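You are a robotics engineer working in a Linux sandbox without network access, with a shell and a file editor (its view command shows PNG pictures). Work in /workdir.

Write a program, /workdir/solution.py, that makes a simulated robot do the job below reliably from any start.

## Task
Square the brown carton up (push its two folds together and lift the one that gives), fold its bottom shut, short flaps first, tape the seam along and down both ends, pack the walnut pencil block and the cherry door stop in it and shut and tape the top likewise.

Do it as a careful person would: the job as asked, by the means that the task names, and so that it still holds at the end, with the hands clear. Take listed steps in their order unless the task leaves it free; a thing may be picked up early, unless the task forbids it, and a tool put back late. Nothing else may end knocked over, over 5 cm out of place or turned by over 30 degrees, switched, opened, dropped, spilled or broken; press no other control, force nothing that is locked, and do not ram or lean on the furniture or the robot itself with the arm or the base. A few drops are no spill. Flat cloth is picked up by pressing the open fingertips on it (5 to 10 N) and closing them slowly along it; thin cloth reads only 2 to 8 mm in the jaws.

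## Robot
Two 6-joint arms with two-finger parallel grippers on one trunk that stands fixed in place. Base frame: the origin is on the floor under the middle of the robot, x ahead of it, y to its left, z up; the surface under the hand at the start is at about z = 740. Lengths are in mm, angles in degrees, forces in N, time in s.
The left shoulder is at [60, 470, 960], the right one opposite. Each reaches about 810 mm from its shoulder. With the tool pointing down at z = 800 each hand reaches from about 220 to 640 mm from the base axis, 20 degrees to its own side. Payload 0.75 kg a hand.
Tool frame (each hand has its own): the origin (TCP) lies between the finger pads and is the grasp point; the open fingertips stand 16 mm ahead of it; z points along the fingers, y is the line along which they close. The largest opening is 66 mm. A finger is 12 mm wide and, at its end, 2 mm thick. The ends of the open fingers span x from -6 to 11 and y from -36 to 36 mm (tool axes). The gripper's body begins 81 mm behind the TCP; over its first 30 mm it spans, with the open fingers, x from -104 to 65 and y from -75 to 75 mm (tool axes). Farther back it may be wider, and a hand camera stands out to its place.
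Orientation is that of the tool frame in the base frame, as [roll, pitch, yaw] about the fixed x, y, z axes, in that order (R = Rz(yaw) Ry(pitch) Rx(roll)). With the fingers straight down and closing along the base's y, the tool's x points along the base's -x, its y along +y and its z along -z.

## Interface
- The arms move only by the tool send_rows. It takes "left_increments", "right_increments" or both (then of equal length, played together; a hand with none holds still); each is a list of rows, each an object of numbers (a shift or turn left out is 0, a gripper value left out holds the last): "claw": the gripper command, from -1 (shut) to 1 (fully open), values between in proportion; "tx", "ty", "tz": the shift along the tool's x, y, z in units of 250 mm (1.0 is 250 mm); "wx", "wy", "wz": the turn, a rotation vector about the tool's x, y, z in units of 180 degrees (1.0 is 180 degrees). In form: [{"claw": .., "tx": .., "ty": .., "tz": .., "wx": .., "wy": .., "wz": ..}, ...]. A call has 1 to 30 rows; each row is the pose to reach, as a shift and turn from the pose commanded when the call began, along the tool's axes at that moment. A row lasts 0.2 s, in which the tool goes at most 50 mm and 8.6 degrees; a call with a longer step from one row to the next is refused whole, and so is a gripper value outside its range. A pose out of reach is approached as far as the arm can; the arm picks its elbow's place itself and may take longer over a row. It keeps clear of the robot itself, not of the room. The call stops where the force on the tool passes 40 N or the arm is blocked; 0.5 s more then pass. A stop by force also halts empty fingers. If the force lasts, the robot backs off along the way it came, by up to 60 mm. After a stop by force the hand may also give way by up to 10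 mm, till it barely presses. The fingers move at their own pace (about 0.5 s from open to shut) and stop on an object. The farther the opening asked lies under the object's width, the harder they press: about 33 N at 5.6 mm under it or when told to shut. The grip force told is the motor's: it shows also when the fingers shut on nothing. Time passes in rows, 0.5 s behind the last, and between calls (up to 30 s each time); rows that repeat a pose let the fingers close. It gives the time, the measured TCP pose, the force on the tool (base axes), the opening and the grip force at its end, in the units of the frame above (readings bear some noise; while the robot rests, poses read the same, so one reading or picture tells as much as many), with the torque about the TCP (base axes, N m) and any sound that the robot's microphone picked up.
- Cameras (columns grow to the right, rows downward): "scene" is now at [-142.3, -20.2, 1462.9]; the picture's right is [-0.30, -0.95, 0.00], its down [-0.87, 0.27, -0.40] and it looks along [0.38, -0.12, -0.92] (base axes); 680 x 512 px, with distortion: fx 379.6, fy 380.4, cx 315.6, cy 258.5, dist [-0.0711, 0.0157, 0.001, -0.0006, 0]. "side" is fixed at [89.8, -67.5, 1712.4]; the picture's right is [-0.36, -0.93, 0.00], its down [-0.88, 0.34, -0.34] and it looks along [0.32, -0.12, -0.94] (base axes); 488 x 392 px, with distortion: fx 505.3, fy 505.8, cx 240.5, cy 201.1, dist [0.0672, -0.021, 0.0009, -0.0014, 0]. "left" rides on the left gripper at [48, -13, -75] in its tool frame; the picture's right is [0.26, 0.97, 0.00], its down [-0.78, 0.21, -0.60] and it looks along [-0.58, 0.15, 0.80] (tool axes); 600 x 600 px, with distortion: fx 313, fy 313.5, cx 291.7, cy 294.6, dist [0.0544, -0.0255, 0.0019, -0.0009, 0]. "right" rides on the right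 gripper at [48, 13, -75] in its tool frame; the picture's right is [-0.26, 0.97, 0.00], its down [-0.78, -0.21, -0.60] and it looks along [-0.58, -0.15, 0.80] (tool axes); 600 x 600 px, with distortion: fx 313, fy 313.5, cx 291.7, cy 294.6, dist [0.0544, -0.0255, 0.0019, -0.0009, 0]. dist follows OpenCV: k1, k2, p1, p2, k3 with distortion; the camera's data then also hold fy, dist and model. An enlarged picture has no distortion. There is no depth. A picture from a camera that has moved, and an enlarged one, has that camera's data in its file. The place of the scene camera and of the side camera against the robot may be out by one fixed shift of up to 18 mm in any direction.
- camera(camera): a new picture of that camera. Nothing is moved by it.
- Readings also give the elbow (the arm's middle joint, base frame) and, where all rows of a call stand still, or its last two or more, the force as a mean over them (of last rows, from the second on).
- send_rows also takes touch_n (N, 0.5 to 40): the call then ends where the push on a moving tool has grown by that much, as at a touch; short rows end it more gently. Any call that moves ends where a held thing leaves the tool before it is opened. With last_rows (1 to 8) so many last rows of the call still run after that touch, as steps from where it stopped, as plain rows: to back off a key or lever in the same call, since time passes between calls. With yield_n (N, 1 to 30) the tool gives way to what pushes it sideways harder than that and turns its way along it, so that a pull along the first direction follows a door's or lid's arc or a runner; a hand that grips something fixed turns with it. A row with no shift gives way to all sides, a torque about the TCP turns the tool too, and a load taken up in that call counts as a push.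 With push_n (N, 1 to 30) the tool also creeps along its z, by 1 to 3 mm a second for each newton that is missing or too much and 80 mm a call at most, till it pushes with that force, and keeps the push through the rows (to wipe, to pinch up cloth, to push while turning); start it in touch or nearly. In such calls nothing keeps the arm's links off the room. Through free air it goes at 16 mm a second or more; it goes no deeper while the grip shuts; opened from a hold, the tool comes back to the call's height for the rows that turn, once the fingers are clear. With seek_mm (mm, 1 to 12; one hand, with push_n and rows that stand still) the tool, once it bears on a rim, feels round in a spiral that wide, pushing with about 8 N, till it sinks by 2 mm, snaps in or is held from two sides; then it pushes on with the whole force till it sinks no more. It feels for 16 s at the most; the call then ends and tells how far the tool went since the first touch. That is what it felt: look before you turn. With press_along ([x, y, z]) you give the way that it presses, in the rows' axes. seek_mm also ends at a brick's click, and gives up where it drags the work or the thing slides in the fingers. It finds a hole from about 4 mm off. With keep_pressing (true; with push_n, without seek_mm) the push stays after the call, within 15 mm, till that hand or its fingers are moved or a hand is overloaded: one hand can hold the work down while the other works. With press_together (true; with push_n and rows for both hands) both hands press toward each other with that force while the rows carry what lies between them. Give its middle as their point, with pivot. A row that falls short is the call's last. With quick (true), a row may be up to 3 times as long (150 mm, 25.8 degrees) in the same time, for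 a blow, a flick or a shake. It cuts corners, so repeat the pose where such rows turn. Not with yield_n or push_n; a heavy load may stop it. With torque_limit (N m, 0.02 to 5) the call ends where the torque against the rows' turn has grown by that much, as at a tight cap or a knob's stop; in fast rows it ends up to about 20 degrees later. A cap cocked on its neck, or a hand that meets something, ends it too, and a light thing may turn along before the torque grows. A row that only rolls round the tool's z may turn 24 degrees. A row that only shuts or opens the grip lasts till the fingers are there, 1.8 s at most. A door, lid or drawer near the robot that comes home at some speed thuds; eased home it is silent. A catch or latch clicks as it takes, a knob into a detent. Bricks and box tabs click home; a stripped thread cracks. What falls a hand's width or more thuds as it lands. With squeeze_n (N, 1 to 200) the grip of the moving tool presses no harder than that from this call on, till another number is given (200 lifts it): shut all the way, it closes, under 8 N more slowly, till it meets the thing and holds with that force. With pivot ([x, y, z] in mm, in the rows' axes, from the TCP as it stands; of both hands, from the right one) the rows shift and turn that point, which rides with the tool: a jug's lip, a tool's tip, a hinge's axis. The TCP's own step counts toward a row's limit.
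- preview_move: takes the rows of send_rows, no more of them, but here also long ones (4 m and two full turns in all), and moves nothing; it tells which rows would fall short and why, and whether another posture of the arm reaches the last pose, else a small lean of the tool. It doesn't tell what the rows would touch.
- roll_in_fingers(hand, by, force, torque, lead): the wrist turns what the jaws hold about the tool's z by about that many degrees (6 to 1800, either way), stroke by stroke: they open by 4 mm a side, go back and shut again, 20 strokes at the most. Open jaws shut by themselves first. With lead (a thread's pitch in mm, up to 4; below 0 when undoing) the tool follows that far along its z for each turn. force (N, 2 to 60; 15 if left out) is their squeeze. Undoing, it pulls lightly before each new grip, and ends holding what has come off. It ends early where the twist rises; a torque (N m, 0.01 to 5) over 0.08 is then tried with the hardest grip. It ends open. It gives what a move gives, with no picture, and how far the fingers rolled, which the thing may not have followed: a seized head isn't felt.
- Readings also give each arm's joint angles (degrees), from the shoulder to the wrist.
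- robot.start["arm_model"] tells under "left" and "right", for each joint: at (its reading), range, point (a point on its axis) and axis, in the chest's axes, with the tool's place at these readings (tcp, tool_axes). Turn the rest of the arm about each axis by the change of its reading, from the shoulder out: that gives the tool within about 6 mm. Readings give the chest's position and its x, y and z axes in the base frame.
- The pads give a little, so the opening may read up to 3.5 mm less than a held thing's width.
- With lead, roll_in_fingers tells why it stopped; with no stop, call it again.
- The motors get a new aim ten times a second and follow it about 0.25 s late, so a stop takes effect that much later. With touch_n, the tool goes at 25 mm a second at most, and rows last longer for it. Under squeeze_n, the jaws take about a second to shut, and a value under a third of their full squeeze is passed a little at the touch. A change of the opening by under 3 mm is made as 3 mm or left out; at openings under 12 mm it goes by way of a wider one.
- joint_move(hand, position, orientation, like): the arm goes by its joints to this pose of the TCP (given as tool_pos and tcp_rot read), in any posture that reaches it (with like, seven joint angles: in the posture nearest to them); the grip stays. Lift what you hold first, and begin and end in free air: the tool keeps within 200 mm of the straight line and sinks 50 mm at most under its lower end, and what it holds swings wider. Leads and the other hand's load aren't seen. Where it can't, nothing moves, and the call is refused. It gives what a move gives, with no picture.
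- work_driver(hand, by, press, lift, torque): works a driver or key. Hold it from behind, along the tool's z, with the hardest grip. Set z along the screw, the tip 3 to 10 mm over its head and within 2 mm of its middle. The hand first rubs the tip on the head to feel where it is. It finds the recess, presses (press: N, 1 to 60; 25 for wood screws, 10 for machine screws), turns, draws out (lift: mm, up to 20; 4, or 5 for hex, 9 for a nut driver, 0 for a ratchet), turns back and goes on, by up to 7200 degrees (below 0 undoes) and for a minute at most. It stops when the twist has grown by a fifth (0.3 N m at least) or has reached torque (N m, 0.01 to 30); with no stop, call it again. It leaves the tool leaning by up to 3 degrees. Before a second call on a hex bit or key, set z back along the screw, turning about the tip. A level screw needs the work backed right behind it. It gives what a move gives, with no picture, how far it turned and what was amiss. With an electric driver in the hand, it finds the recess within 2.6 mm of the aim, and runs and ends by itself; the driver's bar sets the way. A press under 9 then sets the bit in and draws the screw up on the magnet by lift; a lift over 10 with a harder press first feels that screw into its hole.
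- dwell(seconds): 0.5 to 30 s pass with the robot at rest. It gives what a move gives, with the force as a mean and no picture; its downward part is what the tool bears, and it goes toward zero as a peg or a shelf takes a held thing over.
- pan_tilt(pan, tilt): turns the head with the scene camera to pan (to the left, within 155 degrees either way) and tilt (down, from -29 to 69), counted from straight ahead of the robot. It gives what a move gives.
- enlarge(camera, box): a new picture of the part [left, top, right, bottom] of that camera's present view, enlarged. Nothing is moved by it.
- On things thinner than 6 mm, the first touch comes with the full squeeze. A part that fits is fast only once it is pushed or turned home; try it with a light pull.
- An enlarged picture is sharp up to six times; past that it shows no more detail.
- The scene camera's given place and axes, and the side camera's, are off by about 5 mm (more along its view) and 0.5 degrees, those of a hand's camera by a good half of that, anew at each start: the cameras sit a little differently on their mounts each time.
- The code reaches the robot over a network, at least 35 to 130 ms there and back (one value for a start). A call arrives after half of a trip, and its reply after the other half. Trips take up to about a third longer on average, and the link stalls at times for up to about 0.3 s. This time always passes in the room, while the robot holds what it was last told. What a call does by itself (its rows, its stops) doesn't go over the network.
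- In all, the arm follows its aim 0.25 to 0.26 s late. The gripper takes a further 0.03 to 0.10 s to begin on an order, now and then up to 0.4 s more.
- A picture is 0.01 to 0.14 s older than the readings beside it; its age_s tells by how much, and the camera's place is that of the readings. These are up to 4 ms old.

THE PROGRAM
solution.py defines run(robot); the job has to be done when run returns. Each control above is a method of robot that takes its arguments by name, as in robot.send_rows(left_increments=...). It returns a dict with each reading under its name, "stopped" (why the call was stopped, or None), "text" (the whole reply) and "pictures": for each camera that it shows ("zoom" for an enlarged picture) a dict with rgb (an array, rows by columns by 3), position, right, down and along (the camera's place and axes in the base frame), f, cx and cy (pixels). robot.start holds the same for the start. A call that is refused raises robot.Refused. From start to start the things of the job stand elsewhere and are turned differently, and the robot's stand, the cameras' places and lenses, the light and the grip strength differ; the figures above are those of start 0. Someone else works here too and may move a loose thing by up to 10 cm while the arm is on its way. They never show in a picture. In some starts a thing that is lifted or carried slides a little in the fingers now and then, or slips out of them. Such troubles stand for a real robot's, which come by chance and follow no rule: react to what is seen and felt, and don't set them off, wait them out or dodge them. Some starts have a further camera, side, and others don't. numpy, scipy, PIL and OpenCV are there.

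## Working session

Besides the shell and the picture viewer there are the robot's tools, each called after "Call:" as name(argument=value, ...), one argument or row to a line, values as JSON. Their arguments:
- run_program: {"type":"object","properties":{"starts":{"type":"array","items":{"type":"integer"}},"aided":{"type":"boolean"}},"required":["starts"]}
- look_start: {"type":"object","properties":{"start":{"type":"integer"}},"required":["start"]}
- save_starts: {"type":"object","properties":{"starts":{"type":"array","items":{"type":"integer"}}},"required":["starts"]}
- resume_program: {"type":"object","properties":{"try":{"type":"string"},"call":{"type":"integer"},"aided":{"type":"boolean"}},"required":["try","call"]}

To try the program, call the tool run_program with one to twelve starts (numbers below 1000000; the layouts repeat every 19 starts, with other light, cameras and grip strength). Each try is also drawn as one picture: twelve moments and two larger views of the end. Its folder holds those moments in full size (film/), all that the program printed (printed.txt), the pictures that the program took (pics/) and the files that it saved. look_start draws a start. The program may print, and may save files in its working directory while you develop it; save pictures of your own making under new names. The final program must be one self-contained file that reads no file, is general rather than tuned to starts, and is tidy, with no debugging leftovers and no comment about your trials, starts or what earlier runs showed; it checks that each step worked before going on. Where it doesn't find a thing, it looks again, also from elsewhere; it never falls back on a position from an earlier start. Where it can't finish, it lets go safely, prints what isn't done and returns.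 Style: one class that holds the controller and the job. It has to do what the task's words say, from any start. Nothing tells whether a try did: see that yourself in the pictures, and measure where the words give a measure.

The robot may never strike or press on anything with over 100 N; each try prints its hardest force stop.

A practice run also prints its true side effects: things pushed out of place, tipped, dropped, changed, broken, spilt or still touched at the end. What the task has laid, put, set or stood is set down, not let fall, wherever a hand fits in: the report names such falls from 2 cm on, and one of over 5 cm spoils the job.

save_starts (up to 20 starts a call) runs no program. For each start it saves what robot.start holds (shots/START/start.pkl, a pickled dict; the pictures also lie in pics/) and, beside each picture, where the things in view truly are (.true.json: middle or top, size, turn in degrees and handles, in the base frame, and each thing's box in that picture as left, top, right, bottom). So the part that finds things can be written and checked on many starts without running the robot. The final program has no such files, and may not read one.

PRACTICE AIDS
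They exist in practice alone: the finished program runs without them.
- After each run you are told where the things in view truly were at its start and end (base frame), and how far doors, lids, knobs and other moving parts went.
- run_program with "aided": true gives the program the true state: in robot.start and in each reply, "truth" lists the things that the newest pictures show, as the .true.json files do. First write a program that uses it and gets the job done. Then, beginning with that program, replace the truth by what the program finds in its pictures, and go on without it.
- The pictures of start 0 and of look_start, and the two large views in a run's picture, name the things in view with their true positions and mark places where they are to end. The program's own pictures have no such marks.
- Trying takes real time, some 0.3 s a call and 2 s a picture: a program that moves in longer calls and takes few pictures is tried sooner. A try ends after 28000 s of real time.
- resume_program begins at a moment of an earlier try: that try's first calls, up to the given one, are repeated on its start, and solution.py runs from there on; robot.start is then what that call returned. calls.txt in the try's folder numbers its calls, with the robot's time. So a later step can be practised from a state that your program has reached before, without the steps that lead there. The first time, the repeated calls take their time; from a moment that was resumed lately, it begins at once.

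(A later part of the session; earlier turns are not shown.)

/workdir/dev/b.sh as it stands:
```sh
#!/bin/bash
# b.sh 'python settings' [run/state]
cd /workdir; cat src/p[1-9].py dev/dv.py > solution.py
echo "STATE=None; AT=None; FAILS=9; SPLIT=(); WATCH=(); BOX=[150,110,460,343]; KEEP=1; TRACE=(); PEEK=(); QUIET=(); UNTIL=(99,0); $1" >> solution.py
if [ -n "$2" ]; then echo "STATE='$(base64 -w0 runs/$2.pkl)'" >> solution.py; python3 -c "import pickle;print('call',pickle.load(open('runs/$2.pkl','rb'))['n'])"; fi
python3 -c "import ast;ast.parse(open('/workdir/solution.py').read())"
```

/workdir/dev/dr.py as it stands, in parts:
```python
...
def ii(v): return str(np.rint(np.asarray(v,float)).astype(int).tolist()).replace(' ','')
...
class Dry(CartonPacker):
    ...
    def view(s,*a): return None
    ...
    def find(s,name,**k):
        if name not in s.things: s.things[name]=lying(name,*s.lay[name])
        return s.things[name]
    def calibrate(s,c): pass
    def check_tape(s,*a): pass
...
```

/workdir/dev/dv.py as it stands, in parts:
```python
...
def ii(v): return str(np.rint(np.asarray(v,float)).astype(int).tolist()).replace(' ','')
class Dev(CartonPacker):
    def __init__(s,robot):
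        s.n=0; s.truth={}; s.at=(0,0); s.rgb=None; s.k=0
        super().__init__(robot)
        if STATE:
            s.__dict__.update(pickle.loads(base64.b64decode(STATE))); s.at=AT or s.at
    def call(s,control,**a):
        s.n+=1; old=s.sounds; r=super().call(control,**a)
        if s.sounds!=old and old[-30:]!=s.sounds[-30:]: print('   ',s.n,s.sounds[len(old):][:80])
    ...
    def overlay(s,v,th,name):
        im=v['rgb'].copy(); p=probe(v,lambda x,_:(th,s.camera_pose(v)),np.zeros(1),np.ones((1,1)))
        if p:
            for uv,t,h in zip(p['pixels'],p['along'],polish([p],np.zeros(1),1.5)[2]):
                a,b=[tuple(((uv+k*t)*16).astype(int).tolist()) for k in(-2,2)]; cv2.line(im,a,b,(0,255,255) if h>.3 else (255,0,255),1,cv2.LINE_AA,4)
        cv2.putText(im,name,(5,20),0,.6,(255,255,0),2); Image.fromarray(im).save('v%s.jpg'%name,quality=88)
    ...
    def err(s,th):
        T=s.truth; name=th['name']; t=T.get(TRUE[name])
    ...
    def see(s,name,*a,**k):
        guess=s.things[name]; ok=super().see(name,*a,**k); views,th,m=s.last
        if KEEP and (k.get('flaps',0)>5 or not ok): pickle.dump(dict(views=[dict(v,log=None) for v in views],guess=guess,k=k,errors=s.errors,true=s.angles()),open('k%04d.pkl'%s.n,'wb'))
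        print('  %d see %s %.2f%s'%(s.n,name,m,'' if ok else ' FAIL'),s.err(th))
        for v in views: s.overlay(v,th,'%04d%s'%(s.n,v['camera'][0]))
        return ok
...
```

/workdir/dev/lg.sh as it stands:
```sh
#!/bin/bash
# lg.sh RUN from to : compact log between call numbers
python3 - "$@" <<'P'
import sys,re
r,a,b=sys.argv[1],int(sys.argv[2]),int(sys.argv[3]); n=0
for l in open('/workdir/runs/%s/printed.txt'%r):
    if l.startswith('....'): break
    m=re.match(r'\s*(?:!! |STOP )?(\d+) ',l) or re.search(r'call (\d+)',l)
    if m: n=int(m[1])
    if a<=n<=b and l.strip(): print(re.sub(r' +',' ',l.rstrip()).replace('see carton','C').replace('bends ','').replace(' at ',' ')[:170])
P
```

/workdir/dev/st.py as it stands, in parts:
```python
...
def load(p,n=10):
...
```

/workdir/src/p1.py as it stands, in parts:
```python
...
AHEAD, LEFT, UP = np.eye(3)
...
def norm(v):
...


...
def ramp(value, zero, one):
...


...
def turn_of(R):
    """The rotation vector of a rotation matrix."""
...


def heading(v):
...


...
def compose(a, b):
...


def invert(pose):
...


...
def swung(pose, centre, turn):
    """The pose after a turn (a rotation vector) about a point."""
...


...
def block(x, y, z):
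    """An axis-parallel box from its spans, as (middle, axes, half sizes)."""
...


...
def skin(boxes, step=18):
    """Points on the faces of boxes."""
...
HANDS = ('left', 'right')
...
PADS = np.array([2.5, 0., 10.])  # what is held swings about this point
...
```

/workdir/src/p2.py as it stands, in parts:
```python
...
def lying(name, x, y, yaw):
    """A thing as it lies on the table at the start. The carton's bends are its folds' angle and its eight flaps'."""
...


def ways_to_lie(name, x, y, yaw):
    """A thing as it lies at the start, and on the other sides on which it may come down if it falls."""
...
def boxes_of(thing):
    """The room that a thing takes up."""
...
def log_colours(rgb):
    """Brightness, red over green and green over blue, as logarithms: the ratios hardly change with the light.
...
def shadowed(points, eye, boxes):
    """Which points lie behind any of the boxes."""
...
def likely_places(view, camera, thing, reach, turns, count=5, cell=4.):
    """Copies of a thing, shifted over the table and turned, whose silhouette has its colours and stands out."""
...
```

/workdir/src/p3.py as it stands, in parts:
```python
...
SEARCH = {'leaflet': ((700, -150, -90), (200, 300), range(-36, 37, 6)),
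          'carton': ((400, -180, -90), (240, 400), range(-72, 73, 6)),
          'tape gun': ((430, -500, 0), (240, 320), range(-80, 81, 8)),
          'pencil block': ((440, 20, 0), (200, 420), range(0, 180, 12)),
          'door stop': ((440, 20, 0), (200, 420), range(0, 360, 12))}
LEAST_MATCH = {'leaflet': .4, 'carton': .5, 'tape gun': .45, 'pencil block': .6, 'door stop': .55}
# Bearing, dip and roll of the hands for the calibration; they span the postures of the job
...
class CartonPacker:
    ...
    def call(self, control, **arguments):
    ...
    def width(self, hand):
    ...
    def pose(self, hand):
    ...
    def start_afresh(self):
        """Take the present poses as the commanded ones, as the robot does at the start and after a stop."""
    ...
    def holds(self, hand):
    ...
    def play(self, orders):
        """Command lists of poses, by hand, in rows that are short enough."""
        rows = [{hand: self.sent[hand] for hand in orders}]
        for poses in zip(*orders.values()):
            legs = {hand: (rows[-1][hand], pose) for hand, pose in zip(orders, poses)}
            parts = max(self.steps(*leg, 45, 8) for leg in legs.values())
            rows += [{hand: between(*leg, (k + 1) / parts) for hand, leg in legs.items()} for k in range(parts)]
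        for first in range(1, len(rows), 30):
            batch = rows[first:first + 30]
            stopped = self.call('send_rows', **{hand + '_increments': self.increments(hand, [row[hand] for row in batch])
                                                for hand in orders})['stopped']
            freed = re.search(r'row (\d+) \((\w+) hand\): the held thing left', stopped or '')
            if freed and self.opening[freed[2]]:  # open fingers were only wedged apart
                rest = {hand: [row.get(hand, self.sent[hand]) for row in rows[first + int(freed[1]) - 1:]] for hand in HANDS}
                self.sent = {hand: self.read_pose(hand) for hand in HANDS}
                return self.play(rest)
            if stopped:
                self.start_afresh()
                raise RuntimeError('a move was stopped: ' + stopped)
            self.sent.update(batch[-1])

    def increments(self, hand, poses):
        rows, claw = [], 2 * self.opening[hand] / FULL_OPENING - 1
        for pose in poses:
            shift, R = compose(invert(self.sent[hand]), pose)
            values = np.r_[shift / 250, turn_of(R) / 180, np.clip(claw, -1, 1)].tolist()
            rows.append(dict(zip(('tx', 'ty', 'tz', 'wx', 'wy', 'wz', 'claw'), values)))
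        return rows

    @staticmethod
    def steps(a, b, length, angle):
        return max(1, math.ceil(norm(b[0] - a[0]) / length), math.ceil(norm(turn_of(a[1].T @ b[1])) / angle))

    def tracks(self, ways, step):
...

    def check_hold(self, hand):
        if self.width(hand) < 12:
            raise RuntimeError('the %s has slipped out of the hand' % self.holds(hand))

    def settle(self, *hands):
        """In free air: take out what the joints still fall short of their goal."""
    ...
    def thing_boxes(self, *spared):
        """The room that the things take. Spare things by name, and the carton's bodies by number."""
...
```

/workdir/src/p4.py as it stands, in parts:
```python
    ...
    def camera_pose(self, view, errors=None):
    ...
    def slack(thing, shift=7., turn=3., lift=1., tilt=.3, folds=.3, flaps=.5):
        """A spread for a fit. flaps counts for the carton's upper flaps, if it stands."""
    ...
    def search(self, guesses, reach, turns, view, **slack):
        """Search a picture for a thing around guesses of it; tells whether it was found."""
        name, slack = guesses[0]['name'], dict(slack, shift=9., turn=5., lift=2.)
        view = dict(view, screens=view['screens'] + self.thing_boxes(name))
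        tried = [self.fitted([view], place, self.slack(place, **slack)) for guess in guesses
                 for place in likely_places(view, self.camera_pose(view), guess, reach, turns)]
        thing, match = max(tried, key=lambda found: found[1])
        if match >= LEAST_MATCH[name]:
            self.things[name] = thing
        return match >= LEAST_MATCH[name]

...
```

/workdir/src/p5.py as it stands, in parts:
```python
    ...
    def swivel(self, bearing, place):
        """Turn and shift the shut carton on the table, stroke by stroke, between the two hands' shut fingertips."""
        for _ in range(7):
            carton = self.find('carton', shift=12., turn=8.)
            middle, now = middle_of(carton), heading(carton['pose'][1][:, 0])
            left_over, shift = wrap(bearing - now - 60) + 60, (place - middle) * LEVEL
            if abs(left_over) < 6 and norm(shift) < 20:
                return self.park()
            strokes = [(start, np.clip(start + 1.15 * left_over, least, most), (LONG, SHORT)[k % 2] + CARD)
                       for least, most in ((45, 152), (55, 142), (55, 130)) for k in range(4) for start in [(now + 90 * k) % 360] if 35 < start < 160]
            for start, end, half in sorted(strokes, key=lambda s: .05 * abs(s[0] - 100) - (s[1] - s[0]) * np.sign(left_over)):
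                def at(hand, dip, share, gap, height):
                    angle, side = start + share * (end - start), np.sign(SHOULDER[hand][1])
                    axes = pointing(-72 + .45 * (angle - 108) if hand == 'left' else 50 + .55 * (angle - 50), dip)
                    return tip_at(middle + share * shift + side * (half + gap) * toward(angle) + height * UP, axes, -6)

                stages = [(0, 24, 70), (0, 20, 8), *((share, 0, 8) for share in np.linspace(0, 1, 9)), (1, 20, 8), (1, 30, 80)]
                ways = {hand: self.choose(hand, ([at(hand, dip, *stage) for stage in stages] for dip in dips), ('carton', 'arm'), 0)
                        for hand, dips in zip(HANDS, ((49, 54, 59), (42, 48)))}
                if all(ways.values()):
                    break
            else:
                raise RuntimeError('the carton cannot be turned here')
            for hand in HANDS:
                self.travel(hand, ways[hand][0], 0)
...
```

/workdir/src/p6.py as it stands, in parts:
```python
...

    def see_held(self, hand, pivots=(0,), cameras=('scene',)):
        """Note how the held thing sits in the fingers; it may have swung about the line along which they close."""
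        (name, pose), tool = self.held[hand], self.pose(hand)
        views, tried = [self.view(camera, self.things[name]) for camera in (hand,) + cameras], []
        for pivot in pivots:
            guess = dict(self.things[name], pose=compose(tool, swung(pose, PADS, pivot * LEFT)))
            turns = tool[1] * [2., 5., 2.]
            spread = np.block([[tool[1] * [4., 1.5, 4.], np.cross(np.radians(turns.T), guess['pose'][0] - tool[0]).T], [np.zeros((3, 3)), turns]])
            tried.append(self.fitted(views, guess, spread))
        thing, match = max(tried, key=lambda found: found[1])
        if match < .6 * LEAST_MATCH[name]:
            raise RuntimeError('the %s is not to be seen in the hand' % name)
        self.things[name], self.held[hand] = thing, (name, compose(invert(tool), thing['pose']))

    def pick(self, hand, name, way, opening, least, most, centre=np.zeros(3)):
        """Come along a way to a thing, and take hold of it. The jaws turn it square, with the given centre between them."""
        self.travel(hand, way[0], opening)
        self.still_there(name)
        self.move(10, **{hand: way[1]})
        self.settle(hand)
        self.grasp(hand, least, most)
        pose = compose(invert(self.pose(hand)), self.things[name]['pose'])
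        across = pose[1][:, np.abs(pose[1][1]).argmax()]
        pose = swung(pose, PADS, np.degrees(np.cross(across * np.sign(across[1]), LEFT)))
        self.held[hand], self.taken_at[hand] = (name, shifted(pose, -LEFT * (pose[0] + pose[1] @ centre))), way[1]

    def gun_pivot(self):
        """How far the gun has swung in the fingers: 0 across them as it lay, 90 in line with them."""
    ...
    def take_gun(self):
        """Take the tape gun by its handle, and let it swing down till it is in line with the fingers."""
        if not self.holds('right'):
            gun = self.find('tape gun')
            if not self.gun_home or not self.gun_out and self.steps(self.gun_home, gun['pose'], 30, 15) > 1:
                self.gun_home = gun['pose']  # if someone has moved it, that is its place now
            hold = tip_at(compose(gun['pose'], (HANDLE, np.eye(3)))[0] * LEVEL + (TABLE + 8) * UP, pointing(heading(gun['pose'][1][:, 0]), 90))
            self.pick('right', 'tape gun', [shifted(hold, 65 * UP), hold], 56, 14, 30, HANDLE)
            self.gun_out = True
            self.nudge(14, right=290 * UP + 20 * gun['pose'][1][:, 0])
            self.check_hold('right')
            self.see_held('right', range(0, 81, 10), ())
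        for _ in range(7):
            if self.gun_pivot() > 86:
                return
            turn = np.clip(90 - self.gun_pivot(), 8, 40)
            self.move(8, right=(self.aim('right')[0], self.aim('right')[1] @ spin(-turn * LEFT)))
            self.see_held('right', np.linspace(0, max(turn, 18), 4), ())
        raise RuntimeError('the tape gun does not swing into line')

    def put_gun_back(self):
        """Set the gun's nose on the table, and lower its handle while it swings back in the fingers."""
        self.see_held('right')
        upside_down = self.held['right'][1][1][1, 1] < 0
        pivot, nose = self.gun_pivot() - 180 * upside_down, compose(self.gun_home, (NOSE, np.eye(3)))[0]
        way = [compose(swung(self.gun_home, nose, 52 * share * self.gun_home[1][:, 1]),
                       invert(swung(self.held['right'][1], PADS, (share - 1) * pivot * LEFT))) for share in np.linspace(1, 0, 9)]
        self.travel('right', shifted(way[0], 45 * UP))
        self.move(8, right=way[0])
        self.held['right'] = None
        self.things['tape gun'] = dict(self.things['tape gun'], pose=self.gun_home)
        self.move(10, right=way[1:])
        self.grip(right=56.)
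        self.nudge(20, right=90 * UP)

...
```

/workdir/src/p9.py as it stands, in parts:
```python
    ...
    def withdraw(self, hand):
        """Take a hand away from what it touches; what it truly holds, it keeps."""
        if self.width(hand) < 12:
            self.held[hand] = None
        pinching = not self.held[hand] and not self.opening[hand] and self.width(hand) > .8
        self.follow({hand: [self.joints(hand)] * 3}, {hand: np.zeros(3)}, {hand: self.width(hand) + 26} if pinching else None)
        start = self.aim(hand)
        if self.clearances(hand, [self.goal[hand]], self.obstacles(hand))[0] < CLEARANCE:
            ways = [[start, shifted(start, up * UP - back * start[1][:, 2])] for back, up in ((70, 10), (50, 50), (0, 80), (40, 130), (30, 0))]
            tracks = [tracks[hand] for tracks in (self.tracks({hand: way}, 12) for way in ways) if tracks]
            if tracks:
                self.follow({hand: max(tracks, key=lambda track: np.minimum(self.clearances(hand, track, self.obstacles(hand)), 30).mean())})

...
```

```bash
cd /workdir; cp -r src /tmp/src_bak_084; python3 - <<'E'
import re
def sub(f,a,b,n=1):
    s=open(f).read(); assert s.count(a)>=1,(f,a); assert n==0 or s.count(a)==n,(f,a,s.count(a)); open(f,'w').write(s.replace(a,b))
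# ---- losing a held thing
sub('src/p3.py','''            if stopped:
                self.start_afresh()
                raise RuntimeError('a move was stopped: ' + stopped)
            self.sent.update(batch[-1])
''','''            if stopped:
                self.start_afresh()
                self.call('dwell', seconds=1)
                self.check_holds()
                raise RuntimeError('a move was stopped: ' + stopped)
            self.sent.update(batch[-1])
            self.check_holds()

    def check_holds(self):
        """Fail if a held thing has left the fingers; it then lies somewhere below."""
        for hand in HANDS:
            if self.held[hand] and self.width(hand) < 12:
                name, self.held[hand] = self.holds(hand), None
                position, R = self.things[name]['pose']
                self.things[name] = lying(name, *position[:2], heading(R[:, 1]) - 90)
                raise RuntimeError('the %s has slipped out of the hand' % name)
''')
sub('src/p3.py','''    def check_hold(self, hand):
        if self.width(hand) < 12:
            raise RuntimeError('the %s has slipped out of the hand' % self.holds(hand))

''','')
s=open('src/p7.py').read(); s=re.sub(r"        self.check_hold\(.*\)\n","",s); open('src/p7.py','w').write(s)
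sub('src/p6.py',"            self.check_hold('right')\n","")
sub('src/p9.py','''        if self.width(hand) < 12:
            self.held[hand] = None
''','')
sub('src/p9.py','what it truly holds, it keeps','what it holds, it keeps')
# ---- seeing the gun
a=open('src/p6.py').read(); i=a.index('    def see_held'); j=a.index('    def pick')
a=a[:i]+'''    def see_gun(self, *cameras):
        """Note how the gun sits in the fingers; it may have swung about the line along which they close."""
        gun, tool, tried = self.things['tape gun'], self.pose('right'), []
        views, turns = [self.view(camera, gun) for camera in cameras], tool[1] * [2., 5., 2.]
        for swing in np.r_[0, np.arange(0, 131, 10) - self.gun_pivot()]:
            guess = dict(gun, pose=compose(tool, swung(self.held['right'][1], PADS, swing * LEFT)))
            spread = np.block([[tool[1] * [4., 1.5, 4.], np.cross(np.radians(turns.T), guess['pose'][0] - tool[0]).T], [np.zeros((3, 3)), turns]])
            tried.append(self.fitted(views, guess, spread))
        gun, match = max(tried, key=lambda found: found[1])
        if match < .6 * LEAST_MATCH['tape gun']:
            raise RuntimeError('the tape gun is not to be seen in the hand')
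        self.things['tape gun'], self.held['right'] = gun, ('tape gun', compose(invert(tool), gun['pose']))

'''+a[j:]
a=a.replace("self.see_held('right', range(0, 81, 10), ())","self.see_gun('right')").replace("self.see_held('right', np.linspace(0, max(turn, 18), 4), ())","self.see_gun('right')").replace("self.see_held('right')","self.see_gun('right', 'scene')")
open('src/p6.py','w').write(a)
# ---- swivel
sub('src/p5.py','''        for _ in range(7):
            carton = self.find('carton', shift=12., turn=8.)''','''        for stroke in range(8):
            carton = self.find('carton', shift=12., turn=8.)''')
sub('src/p5.py',"if abs(left_over) < 6 and norm(shift) < 20:","if abs(left_over) < 6 and norm(shift) < max(20, 7 * stroke):")
sub('src/p5.py',"*((share, 0, 8) for share in np.linspace(0, 1, 9)), (1, 20, 8)","*((k / 8, 0, 18 if 0 < k < 8 else 8) for k in range(9)), (1, 20, 8)")
sub('src/p5.py','''between the two hands' shut fingertips."""
        for stroke''','''between the two hands' shut fingertips.
        They take its weight, or it would only rock."""
        for stroke''')
# ---- harness
a=open('dev/dv.py').read()
a=a.replace("class Dev(","""class Pk(pickle.Pickler):
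    def reducer_override(s,o):
        return (str,('fn',)) if o is shaded_wood else NotImplemented
def dump(o,f): Pk(f).dump(o); f.close()
class Dev(""").replace("pickle.dump(","dump(")
i=a.index('    def see_held'); j=a.index('    def calibrate')
a=a[:i]+'''    def see_gun(s,*a):
        F=s.fitted; best=[]
        def fitted(*b): r=F(*b); best.append((b[0],)+r); return r
        s.fitted=fitted
        try: super().see_gun(*a)
        finally:
            del s.fitted; s.last=max(best,key=lambda b:b[2])
            th=s.last[1]; print('  %d held %.2f'%(s.n,s.last[2]),s.err(th),'in tool',ii(s.held['right'][1][0]),ii(turn_of(s.held['right'][1][1])),'pivot %d'%s.gun_pivot())
            for v in s.last[0]: s.overlay(v,th,'%04d%s'%(s.n,v['camera'][0]))
'''+a[j:]
open('dev/dv.py','w').write(a)
E
grep -n "see_held\|check_hold\b" src/*.py dev/dr.py dev/pt.py; cat dev/dr.py | head -70
```

```text
dev/dr.py:22:    def see_held(s,h,pivots=(0,),cameras=()):
import sys,pickle,glob,traceback,time
exec(compile(''.join(open(f).read() for f in sorted(glob.glob('/workdir/src/p[1-9].py'))),'job','exec'))
np.set_printoptions(precision=1,suppress=True,linewidth=220)
LAY=pickle.load(open('/workdir/dev/lay.pkl','rb'))
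def ii(v): return str(np.rint(np.asarray(v,float)).astype(int).tolist()).replace(' ','')
class Rob:
    Refused=KeyError
    def __init__(s,n): s.start={k:v for k,v in pickle.load(open(f'/workdir/shots/{n}/start.pkl','rb')).items() if k!='pictures'}
    def __getattr__(s,k): return lambda **a:dict(stopped=None,text='heard: rip snap')
class Dry(CartonPacker):
    def __init__(s,n): super().__init__(Rob(n)); s.lay=LAY[n]; s.worst={}; s.rows=0; s.log=[]
    def view(s,*a): return None
    def see(s,name,*a,**k): return True
    def find(s,name,**k):
        if name not in s.things: s.things[name]=lying(name,*s.lay[name])
        return s.things[name]
    def calibrate(s,c): pass
    def check_tape(s,*a): pass
    def lies_inside(s,name):
        c=s.things['carton']; m=middle_of(c)*LEVEL+TABLE*UP; s.travel('right', tip_at(m + 215 * UP, pointing(heading(mouth(c)['far']['out']), 105)), FULL_OPENING, False); s.things[name]=lying(name,m[0],m[1]+25,0); return True
    def search(s,g,*a,**k): s.things[g[0]['name']]=g[0]; return True
    def see_held(s,h,pivots=(0,),cameras=()):
        name,pose=s.held[h]; pv=list(pivots)
        s.held[h]=name,swung(pose,PADS,(50 if len(pv)>5 else pv[-1] if len(pv)==4 else 0)*LEFT); s.call('dwell')
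    def pick(s,h,name,*a): s.target=name; super().pick(h,name,*a); s.log.append('%s%s'%(h[0],name[0]))
    def grasp(s,h,a,b): s.grip(**{h:0.}); s.reading[h+'_gripper_width']=(a+b)/2
    def follow(s,tracks,push=None,opening=None):
        s.opening.update(opening or {}); f=sys._getframe(1)
        while f.f_code.co_name in('move','nudge','bear','grip','relax','press','grasp','travel','park'): f=f.f_back
        key='%s:%d'%(f.f_code.co_name,f.f_lineno-f.f_code.co_firstlineno); N=max(map(len,tracks.values())); s.rows+=N+3
        for k in sorted(set(list(range(0,N,2))+[N-1])):
            for h,t in tracks.items():
                s.goal[h]=t[min(k,len(t)-1)]; s.reading[h+'_joint angles']=np.insert(s.goal[h],2,0)
                if not s.held[h] and h in(opening or {}): s.reading[h+'_gripper_width']=s.opening[h]
            s.call('dwell')
            for h in tracks:
                q=[s.goal[h]]; m=dict(joint=leeway(q[0]),pitch=q[0][4]-4)
                m['arm']=s.clearances(h,q,s.arm_boxes(HANDS[h=='left']))[0]/2
                m['things']=s.clearances(h,q,[BASE_PLATE]+s.thing_boxes('carton',s.holds(h),getattr(s,'target',None)))[0]/2
                body=hand_skin(h,round(s.opening[h])); body=body[body[:,2]<-30]; p,R=s.pose(h)
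                m['body']=distance([body@R.T+p],[TABLE_TOP]+(boxes_of(s.things['carton']) if 'carton' in s.things and CART else []))[0]/2
                for kk,v in m.items():
                    v=v*2 if kk in('arm','things','body') else v
                    if v<(LIM*2 if kk in('arm','things','body') else LIM): s.worst[(key,h[0],kk)]=min(v,s.worst.get((key,h[0],kk),99))
        s.push.update(push or {})
CART=0; LIM=5
if __name__=='__main__':
    exec(sys.argv[2] if len(sys.argv)>2 else '')
    allw={}
    for n in eval(sys.argv[1]):
        d=Dry(n); t0=time.time(); out=[]
        try:
            for words,*steps in d.plan():
                for st in steps:
                    st(); nm=getattr(st,'func',st).__name__
                    if nm in('bring_near','stand_up','roll_over'): out.append(ii(middle_of(d.things['carton'])[:2]))
        except RuntimeError as e:
            tb=traceback.extract_tb(e.__traceback__); out.append('FAIL %s %s'%(e,['%s:%d'%(t.name,t.lineno) for t in tb[1:]]))
        print(n,'%.0fs rows %d'%(time.time()-t0,d.rows),*out,*[l for l in d.log if l!='rt'])
        for k,v in d.worst.items(): allw.setdefault(k,[]).append((round(v),n))
    for k,v in allw.items(): print(*k,len(v),sorted(v)[:4])
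```

```bash
cd /workdir; cat dev/pt.py | head -50; time python3 dev/pt.py "['tape gun']" 2>&1 | tail -12 | cut -c1-400
```

```text
# perception test on saved starts: pt.py 'names' 
exec(open('/workdir/dev/st.py').read())
import json,os
from PIL import Image
TRUE={'carton':'brown carton','pencil block':'walnut pencil block','door stop':'cherry door stop','tape gun':'red tape gun','leaflet':'carton leaflet'}
class Still:
    Refused=KeyError
    def __init__(s,n,run=None):
        s.start=pickle.load(open(f'/workdir/shots/{n}/start.pkl','rb'))
    def camera(s,camera): return s.start
def case(n):
    d=CartonPacker(Still(n)); v=d.view('scene'); v['rgb']=d.reading['pictures']['scene']['rgb']
    T={t['name']:t for t in json.load(open(f'/workdir/shots/{n}/pics/000_scene.true.json'))['things']}
    return d,v,T
def rcase(r,tr):
    f=sorted(glob.glob('/workdir/runs/%s/pics/*_scene.png'%r))[2]; p=json.load(open(f[:-3]+'json')); p['rgb']=np.array(Image.open(f).convert('RGB'))
    rob=Still(0); st=pickle.load(open('/workdir/runs/%s/s_1_0.pkl'%r,'rb'))['reading'] if os.path.exists('/workdir/runs/%s/s_1_0.pkl'%r) else pickle.load(open('/workdir/runs/%s/s_0_0b.pkl'%r,'rb'))['reading']
    rob.start=dict(st,pictures={'scene':p}); d=CartonPacker(rob); v=d.view('scene'); v['rgb']=p['rgb']
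    return d,v,tr
def cases():
    for n in sorted(map(int,os.listdir('/workdir/shots'))): yield (n,)+case(n)
    for r in sorted(glob.glob('/workdir/runs/0[89]*')+glob.glob('/workdir/runs/1*')):
        if not os.path.exists(r+'/s_0_0.pkl'): continue
        r=r.split('/')[-1]; n=int(r.split('start')[1]); lay=LAY[n%19]
        yield (r,)+rcase(r,{TRUE[k]:dict(centre=[*v[:2],TABLE+RESTING_HEIGHT[k]],yaw=v[2]) for k,v in lay.items()})
def test(name,d,v,T):
    t=T.get(TRUE[name])
    if not t: return None
    true=lying(name,*t['centre'][:2],t['yaw']); pts=np.vstack(corners_of(true)); cam=d.camera_pose(v); px=project(v['lens'],cam,pts)
    if shadowed(skin(boxes_of(true)),cam[0],v['screens']).mean()>.12 or (px<0).any() or (px>[680,512]).any(): return None
    place,reach,turns=SEARCH[name]; out=[]
    for g in likely_places(v,cam,lying(name,*place),reach,turns):
        th,m=d.fitted([v],g,d.slack(g,9.,5.,2.)); ok=math.dist(th['pose'][0][:2],t['centre'][:2])<38 and abs(wrap(heading(th['pose'][1][:,0])-t['yaw'],180 if name=='pencil block' else 360))<8
        out.append((m,ok,th))
    return out
if __name__=='__main__':
    FLIP=1; exec(sys.argv[2] if len(sys.argv)>2 else '')
    C=list(cases())
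    for name in eval(sys.argv[1]):
        G=[];B=[];bad=[]
        for n,d,v,T in C:
            out=test(name,d,v,T)
            if out is None: continue
            g=max([m for m,ok,_ in out if ok],default=0); b=max([(m,ii(th['pose'][0][:2])) for m,ok,th in out if not ok and (FLIP or math.dist(th['pose'][0][:2],T[TRUE[name]]['centre'][:2])>70)],default=(0,''))
            G.append(g);B.append(b[0])
            if g<max(b[0]+.05,LEAST_MATCH[name]+.05) or not FLIP and b[0]>LEAST_MATCH[name]: bad.append('%s %.2f/%.2f%s'%(n,g,*b))
        print(name,len(G),'true',(np.percentile(G,[0,10,50,90])*100).round(),'false',(np.percentile(B,[50,90,100])*100).round(),'; '.join(bad))
tape gun 54 true [60. 63. 70. 79.] false [33. 42. 45.] 
real	0m26.314s
user	0m25.425s
sys	0m0.923s
```

```bash
cd /workdir; dev/lg.sh 083_start104 376 430 | grep -v " C "; ls runs/083_start104/v04[0-2]* | tr '\n' ' '
```

```text
 381 held 0.54 [339,-375,1112] yaw 94 err [1,-4,3] -1 tilt 91/93 in tool [18,19,90] [0,-72,-2] pivot 107
STOP 382 stopped in row 30 (right hand): the held thing left the tool; the commanded pose is now the measured one
While backing off: a move was stopped: stopped in row 30 (right hand): the held thing left the tool; the commanded pose is now the measured one
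 384 held 0.09 [590,-415,967] yaw 36 err [34,103,198] -17 tilt 55/0 in tool [18,19,90] [0,-72,-2] pivot 107
While backing off: the tape gun is not to be seen in the hand
== 7_0 fold_near_flap call 384 t 837 cpu 42
== 7_1 fold_far_flap call 385 t 837 cpu 43
== 7_2 shut_long_flaps call 386 t 837 cpu 45
!! 388 7_2 the far flap is out of reach shut_long_flaps:1502 [89,53,53,88,88,2,2,0,0]
STOP 389 stopped in row 1 (right hand): the held thing left the tool; the commanded pose is now the measured one
While backing off: a move was stopped: stopped in row 1 (right hand): the held thing left the tool; the commanded pose is now the measured one
While backing off: the right hand finds no free way
While backing off: the right hand finds no free way
== 7_0 fold_near_flap call 391 t 851 cpu 54
== 7_1 fold_far_flap call 392 t 851 cpu 56
== 7_2 shut_long_flaps call 393 t 851 cpu 57
!! 395 7_2 the right hand finds no free way shut_long_flaps:1503 travel:897 [89,53,53,88,88,?,2,0,0]
== 7_0 fold_near_flap call 399 t 879 cpu 64
== 7_1 fold_far_flap call 400 t 879 cpu 66
== 7_2 shut_long_flaps call 401 t 879 cpu 67
== 7_3 take_gun call 419 t 918 cpu 70
 420 see tape gun 0.10 FAIL [592,-412,894] yaw 35 err [36,106,125] -18 tilt 87/0
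 421 search tape gun FAIL
 421 search tape gun 0.70 [295,-734,765] yaw -179 err [-261,-216,-4] -53 tilt 179/0
 422 see tape gun 0.53 [297,-730,765] yaw 179 err [-259,-212,-4] -54 tilt 179/0
 426 see tape gun 0.41 FAIL [297,-729,765] yaw 179 err [-259,-211,-4] -54 tilt 179/0
!! 427 7_3 the tape gun is no longer where it was take_gun:1569 pick:1548 still_there:1038 [89,90,90,91,92,-1,5,0,?]
runs/083_start104/v0400s.jpg runs/083_start104/v0401s.jpg runs/083_start104/v0402s.jpg runs/083_start104/v0410s.jpg runs/083_start104/v0420s.jpg runs/083_start104/v0421s.jpg runs/083_start104/v0422s.jpg runs/083_start104/v0426s.jpg 
```

View /workdir/runs/083_start104/v0421s.jpg

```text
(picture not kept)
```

```bash
cd /workdir; python3 - <<'E'
def sub(f,a,b,n=1):
    s=open(f).read(); assert s.count(a)==n,(f,a,s.count(a)); open(f,'w').write(s.replace(a,b))
sub('src/p3.py','''            if freed and self.opening[freed[2]]:  # open fingers were only wedged apart
''','''            if freed and self.opening[freed[2]]:  # open fingers were only wedged apart
''')
sub('src/p3.py','''            if stopped:
                self.start_afresh()
                self.call('dwell', seconds=1)
                self.check_holds()
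                raise RuntimeError('a move was stopped: ' + stopped)
            self.sent.update(batch[-1])
            self.check_holds()

    def check_holds(self):
        """Fail if a held thing has left the fingers; it then lies somewhere below."""
        for hand in HANDS:
            if self.held[hand] and self.width(hand) < 12:
                name, self.held[hand] = self.holds(hand), None
                position, R = self.things[name]['pose']
                self.things[name] = lying(name, *position[:2], heading(R[:, 1]) - 90)
                raise RuntimeError('the %s has slipped out of the hand' % name)
''','''            self.sent.update(batch[-1])
            if stopped:
                self.start_afresh()
            for hand in HANDS:
                if self.held[hand] and (self.width(hand) < 12 or freed and freed[2] == hand):
                    name, self.held[hand] = self.holds(hand), None
                    position, R = self.things[name]['pose']
                    self.things[name] = lying(name, *position[:2], heading(R[:, 1]) - 90)
                    raise RuntimeError('the %s has slipped out of the hand' % name)
            if stopped:
                raise RuntimeError('a move was stopped: ' + stopped)
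''')
sub('src/p3.py',"'tape gun': .45","'tape gun': .5")
sub('src/p6.py',"if match < .6 * LEAST_MATCH['tape gun']:","if match < LEAST_MATCH['tape gun'] / 2:")
a=open('dev/dr.py').read(); i=a.index('    def see_held'); j=a.index('    def pick')
a=a[:i]+'''    def see_gun(s,*c):
        name,pose=s.held['right']; p=s.gun_pivot()
        s.held['right']=name,swung(pose,PADS,(50 if p<10 else min(40,90-p) if p<86 else 0)*LEFT); s.call('dwell')
'''+a[j:]; open('dev/dr.py','w').write(a)
E
cat > /tmp/a.py <<'E'
exec(open('/workdir/dev/st.py').read())
d=load('083_start104/s_fail427'); q=pickle.load(open('/workdir/runs/083_start104/q0421.pkl','rb')); v=q['views'][0]; v['log']=log_colours(v['rgb'])-d.overview['cast']
place,reach,_=SEARCH['tape gun']; cam=d.camera_pose(v); v['screens']=v['screens']+d.thing_boxes('tape gun')
for g in ways_to_lie('tape gun',*place):
    for p in likely_places(v,cam,g,reach,range(0,360,12)):
        th,m=d.fitted([v],p,d.slack(p,9.,5.,2.)); print(ii(th['pose'][0]),round(heading(th['pose'][1][:,0])),round(th['pose'][1][2,2]),'%.2f'%m,'share %.2f'%(1-shadowed(skin(boxes_of(th)),cam[0],v['screens']).mean()))
E
python3 /tmp/a.py
```

```text
[571,-527,767] 54 1 0.64 share 0.96
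[356,-766,767] -180 1 0.55 share 0.25
[280,-726,767] -72 1 0.41 share 0.13
[412,-787,767] -168 1 0.47 share 0.31
[251,-710,768] -84 1 0.45 share 0.12
[610,-561,766] 47 -1 0.34 share 0.95
[358,-783,766] -158 -1 0.45 share 0.24
[567,-618,766] -108 -1 0.32 share 1.00
[422,-785,765] -159 -1 0.47 share 0.33
[200,-789,765] -157 -1 0.11 share 0.15
```

```bash
cd /workdir; python3 - <<'E'
def sub(f,a,b,n=1):
    s=open(f).read(); assert s.count(a)==n,(f,a,s.count(a)); open(f,'w').write(s.replace(a,b))
sub('src/p4.py','''        """Search a picture for a thing around guesses of it; tells whether it was found."""
        name, slack = guesses[0]['name'], dict(slack, shift=9., turn=5., lift=2.)
        view = dict(view, screens=view['screens'] + self.thing_boxes(name))
        tried = [self.fitted([view], place, self.slack(place, **slack)) for guess in guesses
                 for place in likely_places(view, self.camera_pose(view), guess, reach, turns)]
        thing, match = max(tried, key=lambda found: found[1])
''','''        """Search a picture for a thing around guesses of it; tells whether it was found. A match that would be
        mostly hidden counts for little."""
        name, slack, camera = guesses[0]['name'], dict(slack, shift=9., turn=5., lift=2.), self.camera_pose(view)
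        view = dict(view, screens=view['screens'] + self.thing_boxes(name))
        tried = [self.fitted([view], place, self.slack(place, **slack)) for guess in guesses
                 for place in likely_places(view, camera, guess, reach, turns)]
        tried = [(thing, match * ramp(shadowed(skin(boxes_of(thing)), camera[0], view['screens']).mean(), .9, .5)) for thing, match in tried]
        thing, match = max(tried, key=lambda found: found[1])
''')
E
timeout 500 python3 dev/dr.py '[13,7,9]' 2>&1 | cut -c1-200 | head -30
```

```text
13 34s rows 6359 [395,-145] [395,-150] [395,-150] [395,-150] ld rd lp rp
7 20s rows 6424 [370,-175] [395,-150] [395,-150] [395,-150] ld rd lp rp
9 23s rows 6385 [395,-175] [395,-150] [395,-150] [395,-150] ld rd lp rp
tape_half:17 r arm 3 [(6, 7), (6, 9), (6, 13)]
tape_half:18 r arm 3 [(6, 7), (6, 9), (6, 13)]
tape_half:21 r arm 3 [(9, 7), (9, 9), (9, 13)]
swivel:25 l joint 3 [(4, 7), (4, 9), (4, 13)]
lower_in:11 r things 3 [(1, 7), (1, 9), (1, 13)]
lower_in:13 r things 3 [(2, 7), (2, 9), (2, 13)]
fold_far_flap:8 r things 1 [(9, 13)]
release_flap:4 r things 1 [(10, 13)]
release_flap:5 r things 1 [(10, 13)]
put_gun_back:7 r joint 3 [(3, 7), (3, 9), (3, 13)]
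swivel:27 r joint 3 [(4, 7), (4, 9), (4, 13)]
swivel:28 r joint 3 [(4, 7), (4, 9), (4, 13)]
```

```bash
cd /workdir; dev/b.sh "FAILS=7"
```

```text
(no output)
```

Call:
run_program(
  starts=[110,111,112,113,114,115,116,117,127,124],
  aided=true,
)

```text
start 110: the program ran to its end; ended at 1577 s after 736 calls; force stops 0; side effects: none; picture: runs/084_start110/film.png
truly, at the start (base frame, mm): brown carton middle [445.0, -130.0, 742.0], turned -90.0 degrees; walnut pencil block middle [553.0, 168.0, 759.0], turned -99.0 degrees; brown carton inside top [400.0, -130.0, 818.0], turned -90.0 degrees; cherry door stop middle [381.0, 168.0, 757.0], turned 78.0 degrees; brown carton front bottom flap middle [356.0, -130.0, 742.0], turned to 0.0 degrees (shut 90.0, open 0.0); brown carton left bottom flap middle [360.0, -100.0, 748.0], turned to 0.0 degrees (shut 90.0, open 0.0); brown carton back bottom flap middle [356.0, -280.0, 751.0], turned to 0.0 degrees (shut 90.0, open 0.0); brown carton left wall middle [445.0, -100.0, 748.0], turned to 2.0 degrees (shut 90.0, open 0.0); brown carton back wall middle [445.0, -280.0, 751.0], turned to 178.0 degrees (shut 90.0, open 0.0); brown carton left top flap middle [530.0, -100.0, 748.0], turned to 0.0 degrees (shut 90.0, open 0.0); brown carton front top flap middle [534.0, -130.0, 742.0], turned to 0.0 degrees (shut 90.0, open 0.0); brown carton back top flap middle [534.0, -280.0, 751.0], turned to 0.0 degrees (shut 90.0, open 0.0)
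truly, at the end (base frame, mm): brown carton middle [317.0, -154.0, 792.0], turned 90.0 degrees; walnut pencil block middle [400.0, -173.0, 765.0], turned -180.0 degrees; brown carton inside top [393.0, -154.0, 748.0], turned 90.0 degrees; cherry door stop middle [398.0, -128.0, 764.0], turned -179.0 degrees; red tape gun middle [474.0, -472.0, 769.0], turned 5.0 degrees; brown carton left top flap middle [394.0, -260.0, 877.0], turned to -0.0 degrees (shut 90.0, open 0.0); brown carton right top flap middle [393.0, -46.0, 877.0], turned to 0.0 degrees (shut 90.0, open 0.0); brown carton left wall middle [394.0, -260.0, 792.0], turned to 89.1 degrees (shut 90.0, open 0.0); blue buffing cloth middle [651.0, 405.0, 758.0], its own corners [[542.0, 376.0, 741.0], [650.0, 402.0, 741.0], [771.0, 472.0, 741.0], [674.0, 341.0, 741.0]], 26% lying open; brown carton right wall middle [394.0, -46.0, 792.0], turned to 89.1 degrees (shut 90.0, open 0.0)
truly, parts that move: brown carton front bottom flap turns from 90 (shut) to 0 (open) degrees: 0 at the start, -3.2 to 90.3 on the way, 90.3 at the end; brown carton left bottom flap turns from 90 (shut) to 0 (open) degrees: 0 at the start, 0 to 137 on the way, 89.9 at the end; brown carton back bottom flap turns from 90 (shut) to 0 (open) degrees: 0 at the start, -14.6 to 90.3 on the way, 90.3 at the end; brown carton left wall turns from 90 (shut) to 0 (open) degrees: 2 at the start, 2 to 135 on the way, 89.1 at the end; brown carton back wall turns from 90 (shut) to 0 (open) degrees: 178 at the start, 45 to 178 on the way, 90.9 at the end; brown carton left top flap turns from 90 (shut) to 0 (open) degrees: 0 at the start, 0 to 0 on the way, -0 at the end; brown carton front top flap turns from 90 (shut) to 0 (open) degrees: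 0 at the start, 0 to 3.4 on the way, 0.8 at the end; brown carton back top flap turns from 90 (shut) to 0 (open) degrees: 0 at the start, -14.2 to 6.8 on the way, -0 at the end
see pencil block 0.49 FAIL at [402,-175,760] yaw 3 err [2,-2,-5] 3 tilt 0/7
  722 see pencil block 0.50 FAIL at [402,-174,760] yaw 3 err [2,-1,-5] 3 tilt 0/7
  723 search pencil block FAIL
  723 search pencil block FAIL
  724 see pencil block 0.48 FAIL at [402,-174,760] yaw 3 err [2,-1,-5] 3 tilt 0/7
  727 see pencil block 0.49 FAIL at [402,-174,760] yaw 3 err [2,-1,-5] 3 tilt 0/7
  728 search pencil block FAIL
  728 search pencil block FAIL
  729 see pencil block 0.48 FAIL at [402,-174,760] yaw 3 err [2,-1,-5] 3 tilt 0/7
!! 732 12_0 the pencil block is not to be seen pack:1793 find:1031 [?,?,?,?,?,?,?,?,?]



............................................................................................................................................................................................................................................................................................................................................................................................................................................................................................................................................................................................................................................................................................................................................................................................................................................................................................................................................................................................................................................................................................................................................................................................................................................................................................................................................................................................................................................................................................................................................................
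!! 628 12_0 the pencil block does not come within reach pack:1798 [89,?,?,?,90,?,?,0,0]
!! 678 12_0 the pencil block is not in the carton pack:1804 [89,90,90,90,90,1,0,0,0]
!! 705 12_0 the pencil block is not to be seen pack:1793 find:1031 [?,?,?,?,?,?,?,?,?]
!! 732 12_0 the pencil block is not to be seen pack:1793 find:1031 [?,?,?,?,?,?,?,?,?]
== end at (12, 0) call 736 t 1576

start 111: the program ran to its end; ended at 953 s after 394 calls; force stops 0; side effects: none; picture: runs/084_start111/film.png
truly, at the start (base frame, mm): brown carton middle [521.0, -337.0, 742.0], turned -92.0 degrees; walnut pencil block middle [579.0, 45.0, 759.0], turned 11.0 degrees; brown carton inside top [476.0, -336.0, 818.0], turned -92.0 degrees; cherry door stop middle [408.0, 71.0, 757.0], turned -91.0 degrees; brown carton back bottom flap middle [428.0, -485.0, 751.0], turned to 0.0 degrees (shut 90.0, open 0.0); brown carton front bottom flap middle [432.0, -335.0, 742.0], turned to 0.0 degrees (shut 90.0, open 0.0); brown carton back wall middle [517.0, -487.0, 751.0], turned to 178.0 degrees (shut 90.0, open 0.0); brown carton left bottom flap middle [437.0, -305.0, 748.0], turned to 0.0 degrees (shut 90.0, open 0.0); brown carton left wall middle [521.0, -307.0, 748.0], turned to 2.0 degrees (shut 90.0, open 0.0); brown carton back top flap middle [606.0, -490.0, 751.0], turned to 0.0 degrees (shut 90.0, open 0.0); brown carton front top flap middle [610.0, -340.0, 742.0], turned to 0.0 degrees (shut 90.0, open 0.0); brown carton left top flap middle [606.0, -310.0, 748.0], turned to 0.0 degrees (shut 90.0, open 0.0); red tape gun middle [489.0, -673.0, 769.0], turned -2.0 degrees; carton leaflet middle [807.0, -301.0, 873.0], turned -93.0 degrees
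truly, at the end (base frame, mm): brown carton middle [401.0, -216.0, 742.0], turned -102.0 degrees; walnut pencil block middle [579.0, 45.0, 759.0], turned 11.0 degrees; brown carton inside top [357.0, -207.0, 818.0], turned -102.0 degrees; cherry door stop middle [408.0, 71.0, 757.0], turned -91.0 degrees; red tape gun middle [489.0, -673.0, 769.0], turned -2.0 degrees; brown carton right wall middle [364.0, -392.0, 744.0], turned to 2.0 degrees (shut 90.0, open 0.0); brown carton right top flap middle [447.0, -410.0, 744.0], turned to 0.0 degrees (shut 90.0, open 0.0); brown carton right bottom flap middle [281.0, -375.0, 744.0], turned to 0.0 degrees (shut 90.0, open 0.0); brown carton back wall middle [370.0, -363.0, 751.0], turned to 178.0 degrees (shut 90.0, open 0.0); brown carton back top flap middle [457.0, -381.0, 751.0], turned to 0.0 degrees (shut 90.0, open 0.0); brown carton back bottom flap middle [283.0, -344.0, 751.0], turned to 0.0 degrees (shut 90.0, open 0.0)
truly, parts that move: brown carton back bottom flap turns from 90 (shut) to 0 (open) degrees: 0 at the start, 0 to 0 on the way, 0 at the end; brown carton front bottom flap turns from 90 (shut) to 0 (open) degrees: 0 at the start, 0 to 0.1 on the way, 0 at the end; brown carton back wall turns from 90 (shut) to 0 (open) degrees: 178 at the start, 178 to 178 on the way, 178 at the end; brown carton left bottom flap turns from 90 (shut) to 0 (open) degrees: 0 at the start, 0 to 0 on the way, 0 at the end; brown carton left wall turns from 90 (shut) to 0 (open) degrees: 2 at the start, 2 to 2 on the way, 2 at the end; brown carton back top flap turns from 90 (shut) to 0 (open) degrees: 0 at the start, 0 to 0 on the way, 0 at the end; brown carton front top flap turns from 90 (shut) to 0 (open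) degrees: 0 at the start, 0 to 0 on the way, 0 at the end; brown carton left top flap turns from 90 (shut) to 0 (open) degrees: 0 at the start, 0 to 0 on the way, 0 at the end
  384 see carton 0.82 at [387,-284,748] yaw -101 bends [3,0,1,0,1,1,0,0,0] true [2,0,0,0,0,0,0,0,?] err [1,7,2] [1,6,1]
!! 394 2_0 the carton does not slide into place bring_near:1169 [2,0,0,0,0,0,0,0,?]



............................................................................................................................................................................................................................................................................................................................................................................................................................................................................................................................................................................................................................................................................................................................................................................................................................................................................................................................................................................................................................................................................................................................................................................................................................................................................................................................................................................................................................................................................................................................................................
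!! 15 0_0 the leaflet is not to be seen survey:1088 find:1031 [?,?,0,?,?,?,?,?,?]
!! 45 1_0 the carton is no longer where it was calibrate:1944 calibrate:1059 still_there:1043 [2,0,0,0,0,?,0,?,?]
!! 70 1_0 the carton is no longer where it was calibrate:1944 calibrate:1059 still_there:1043 [2,0,0,0,0,?,0,?,?]
!! 83 1_0 the carton is no longer where it was calibrate:1944 calibrate:1059 still_there:1043 [2,0,0,0,0,?,0,?,?]
!! 172 2_0 the carton does not slide into place bring_near:1169 [2,0,0,0,0,0,0,0,?]
!! 246 2_0 the carton does not slide into place bring_near:1169 [2,0,0,0,0,0,0,0,?]
!! 317 2_0 the carton does not slide into place bring_near:1169 [2,0,0,0,0,0,0,0,?]
!! 394 2_0 the carton does not slide into place bring_near:1169 [2,0,0,0,0,0,0,0,?]
== end at (2, 0) call 394 t 953

start 112: the program ran to its end; ended at 1966 s after 889 calls; force stops 0; side effects: none; picture: runs/084_start112/film.png
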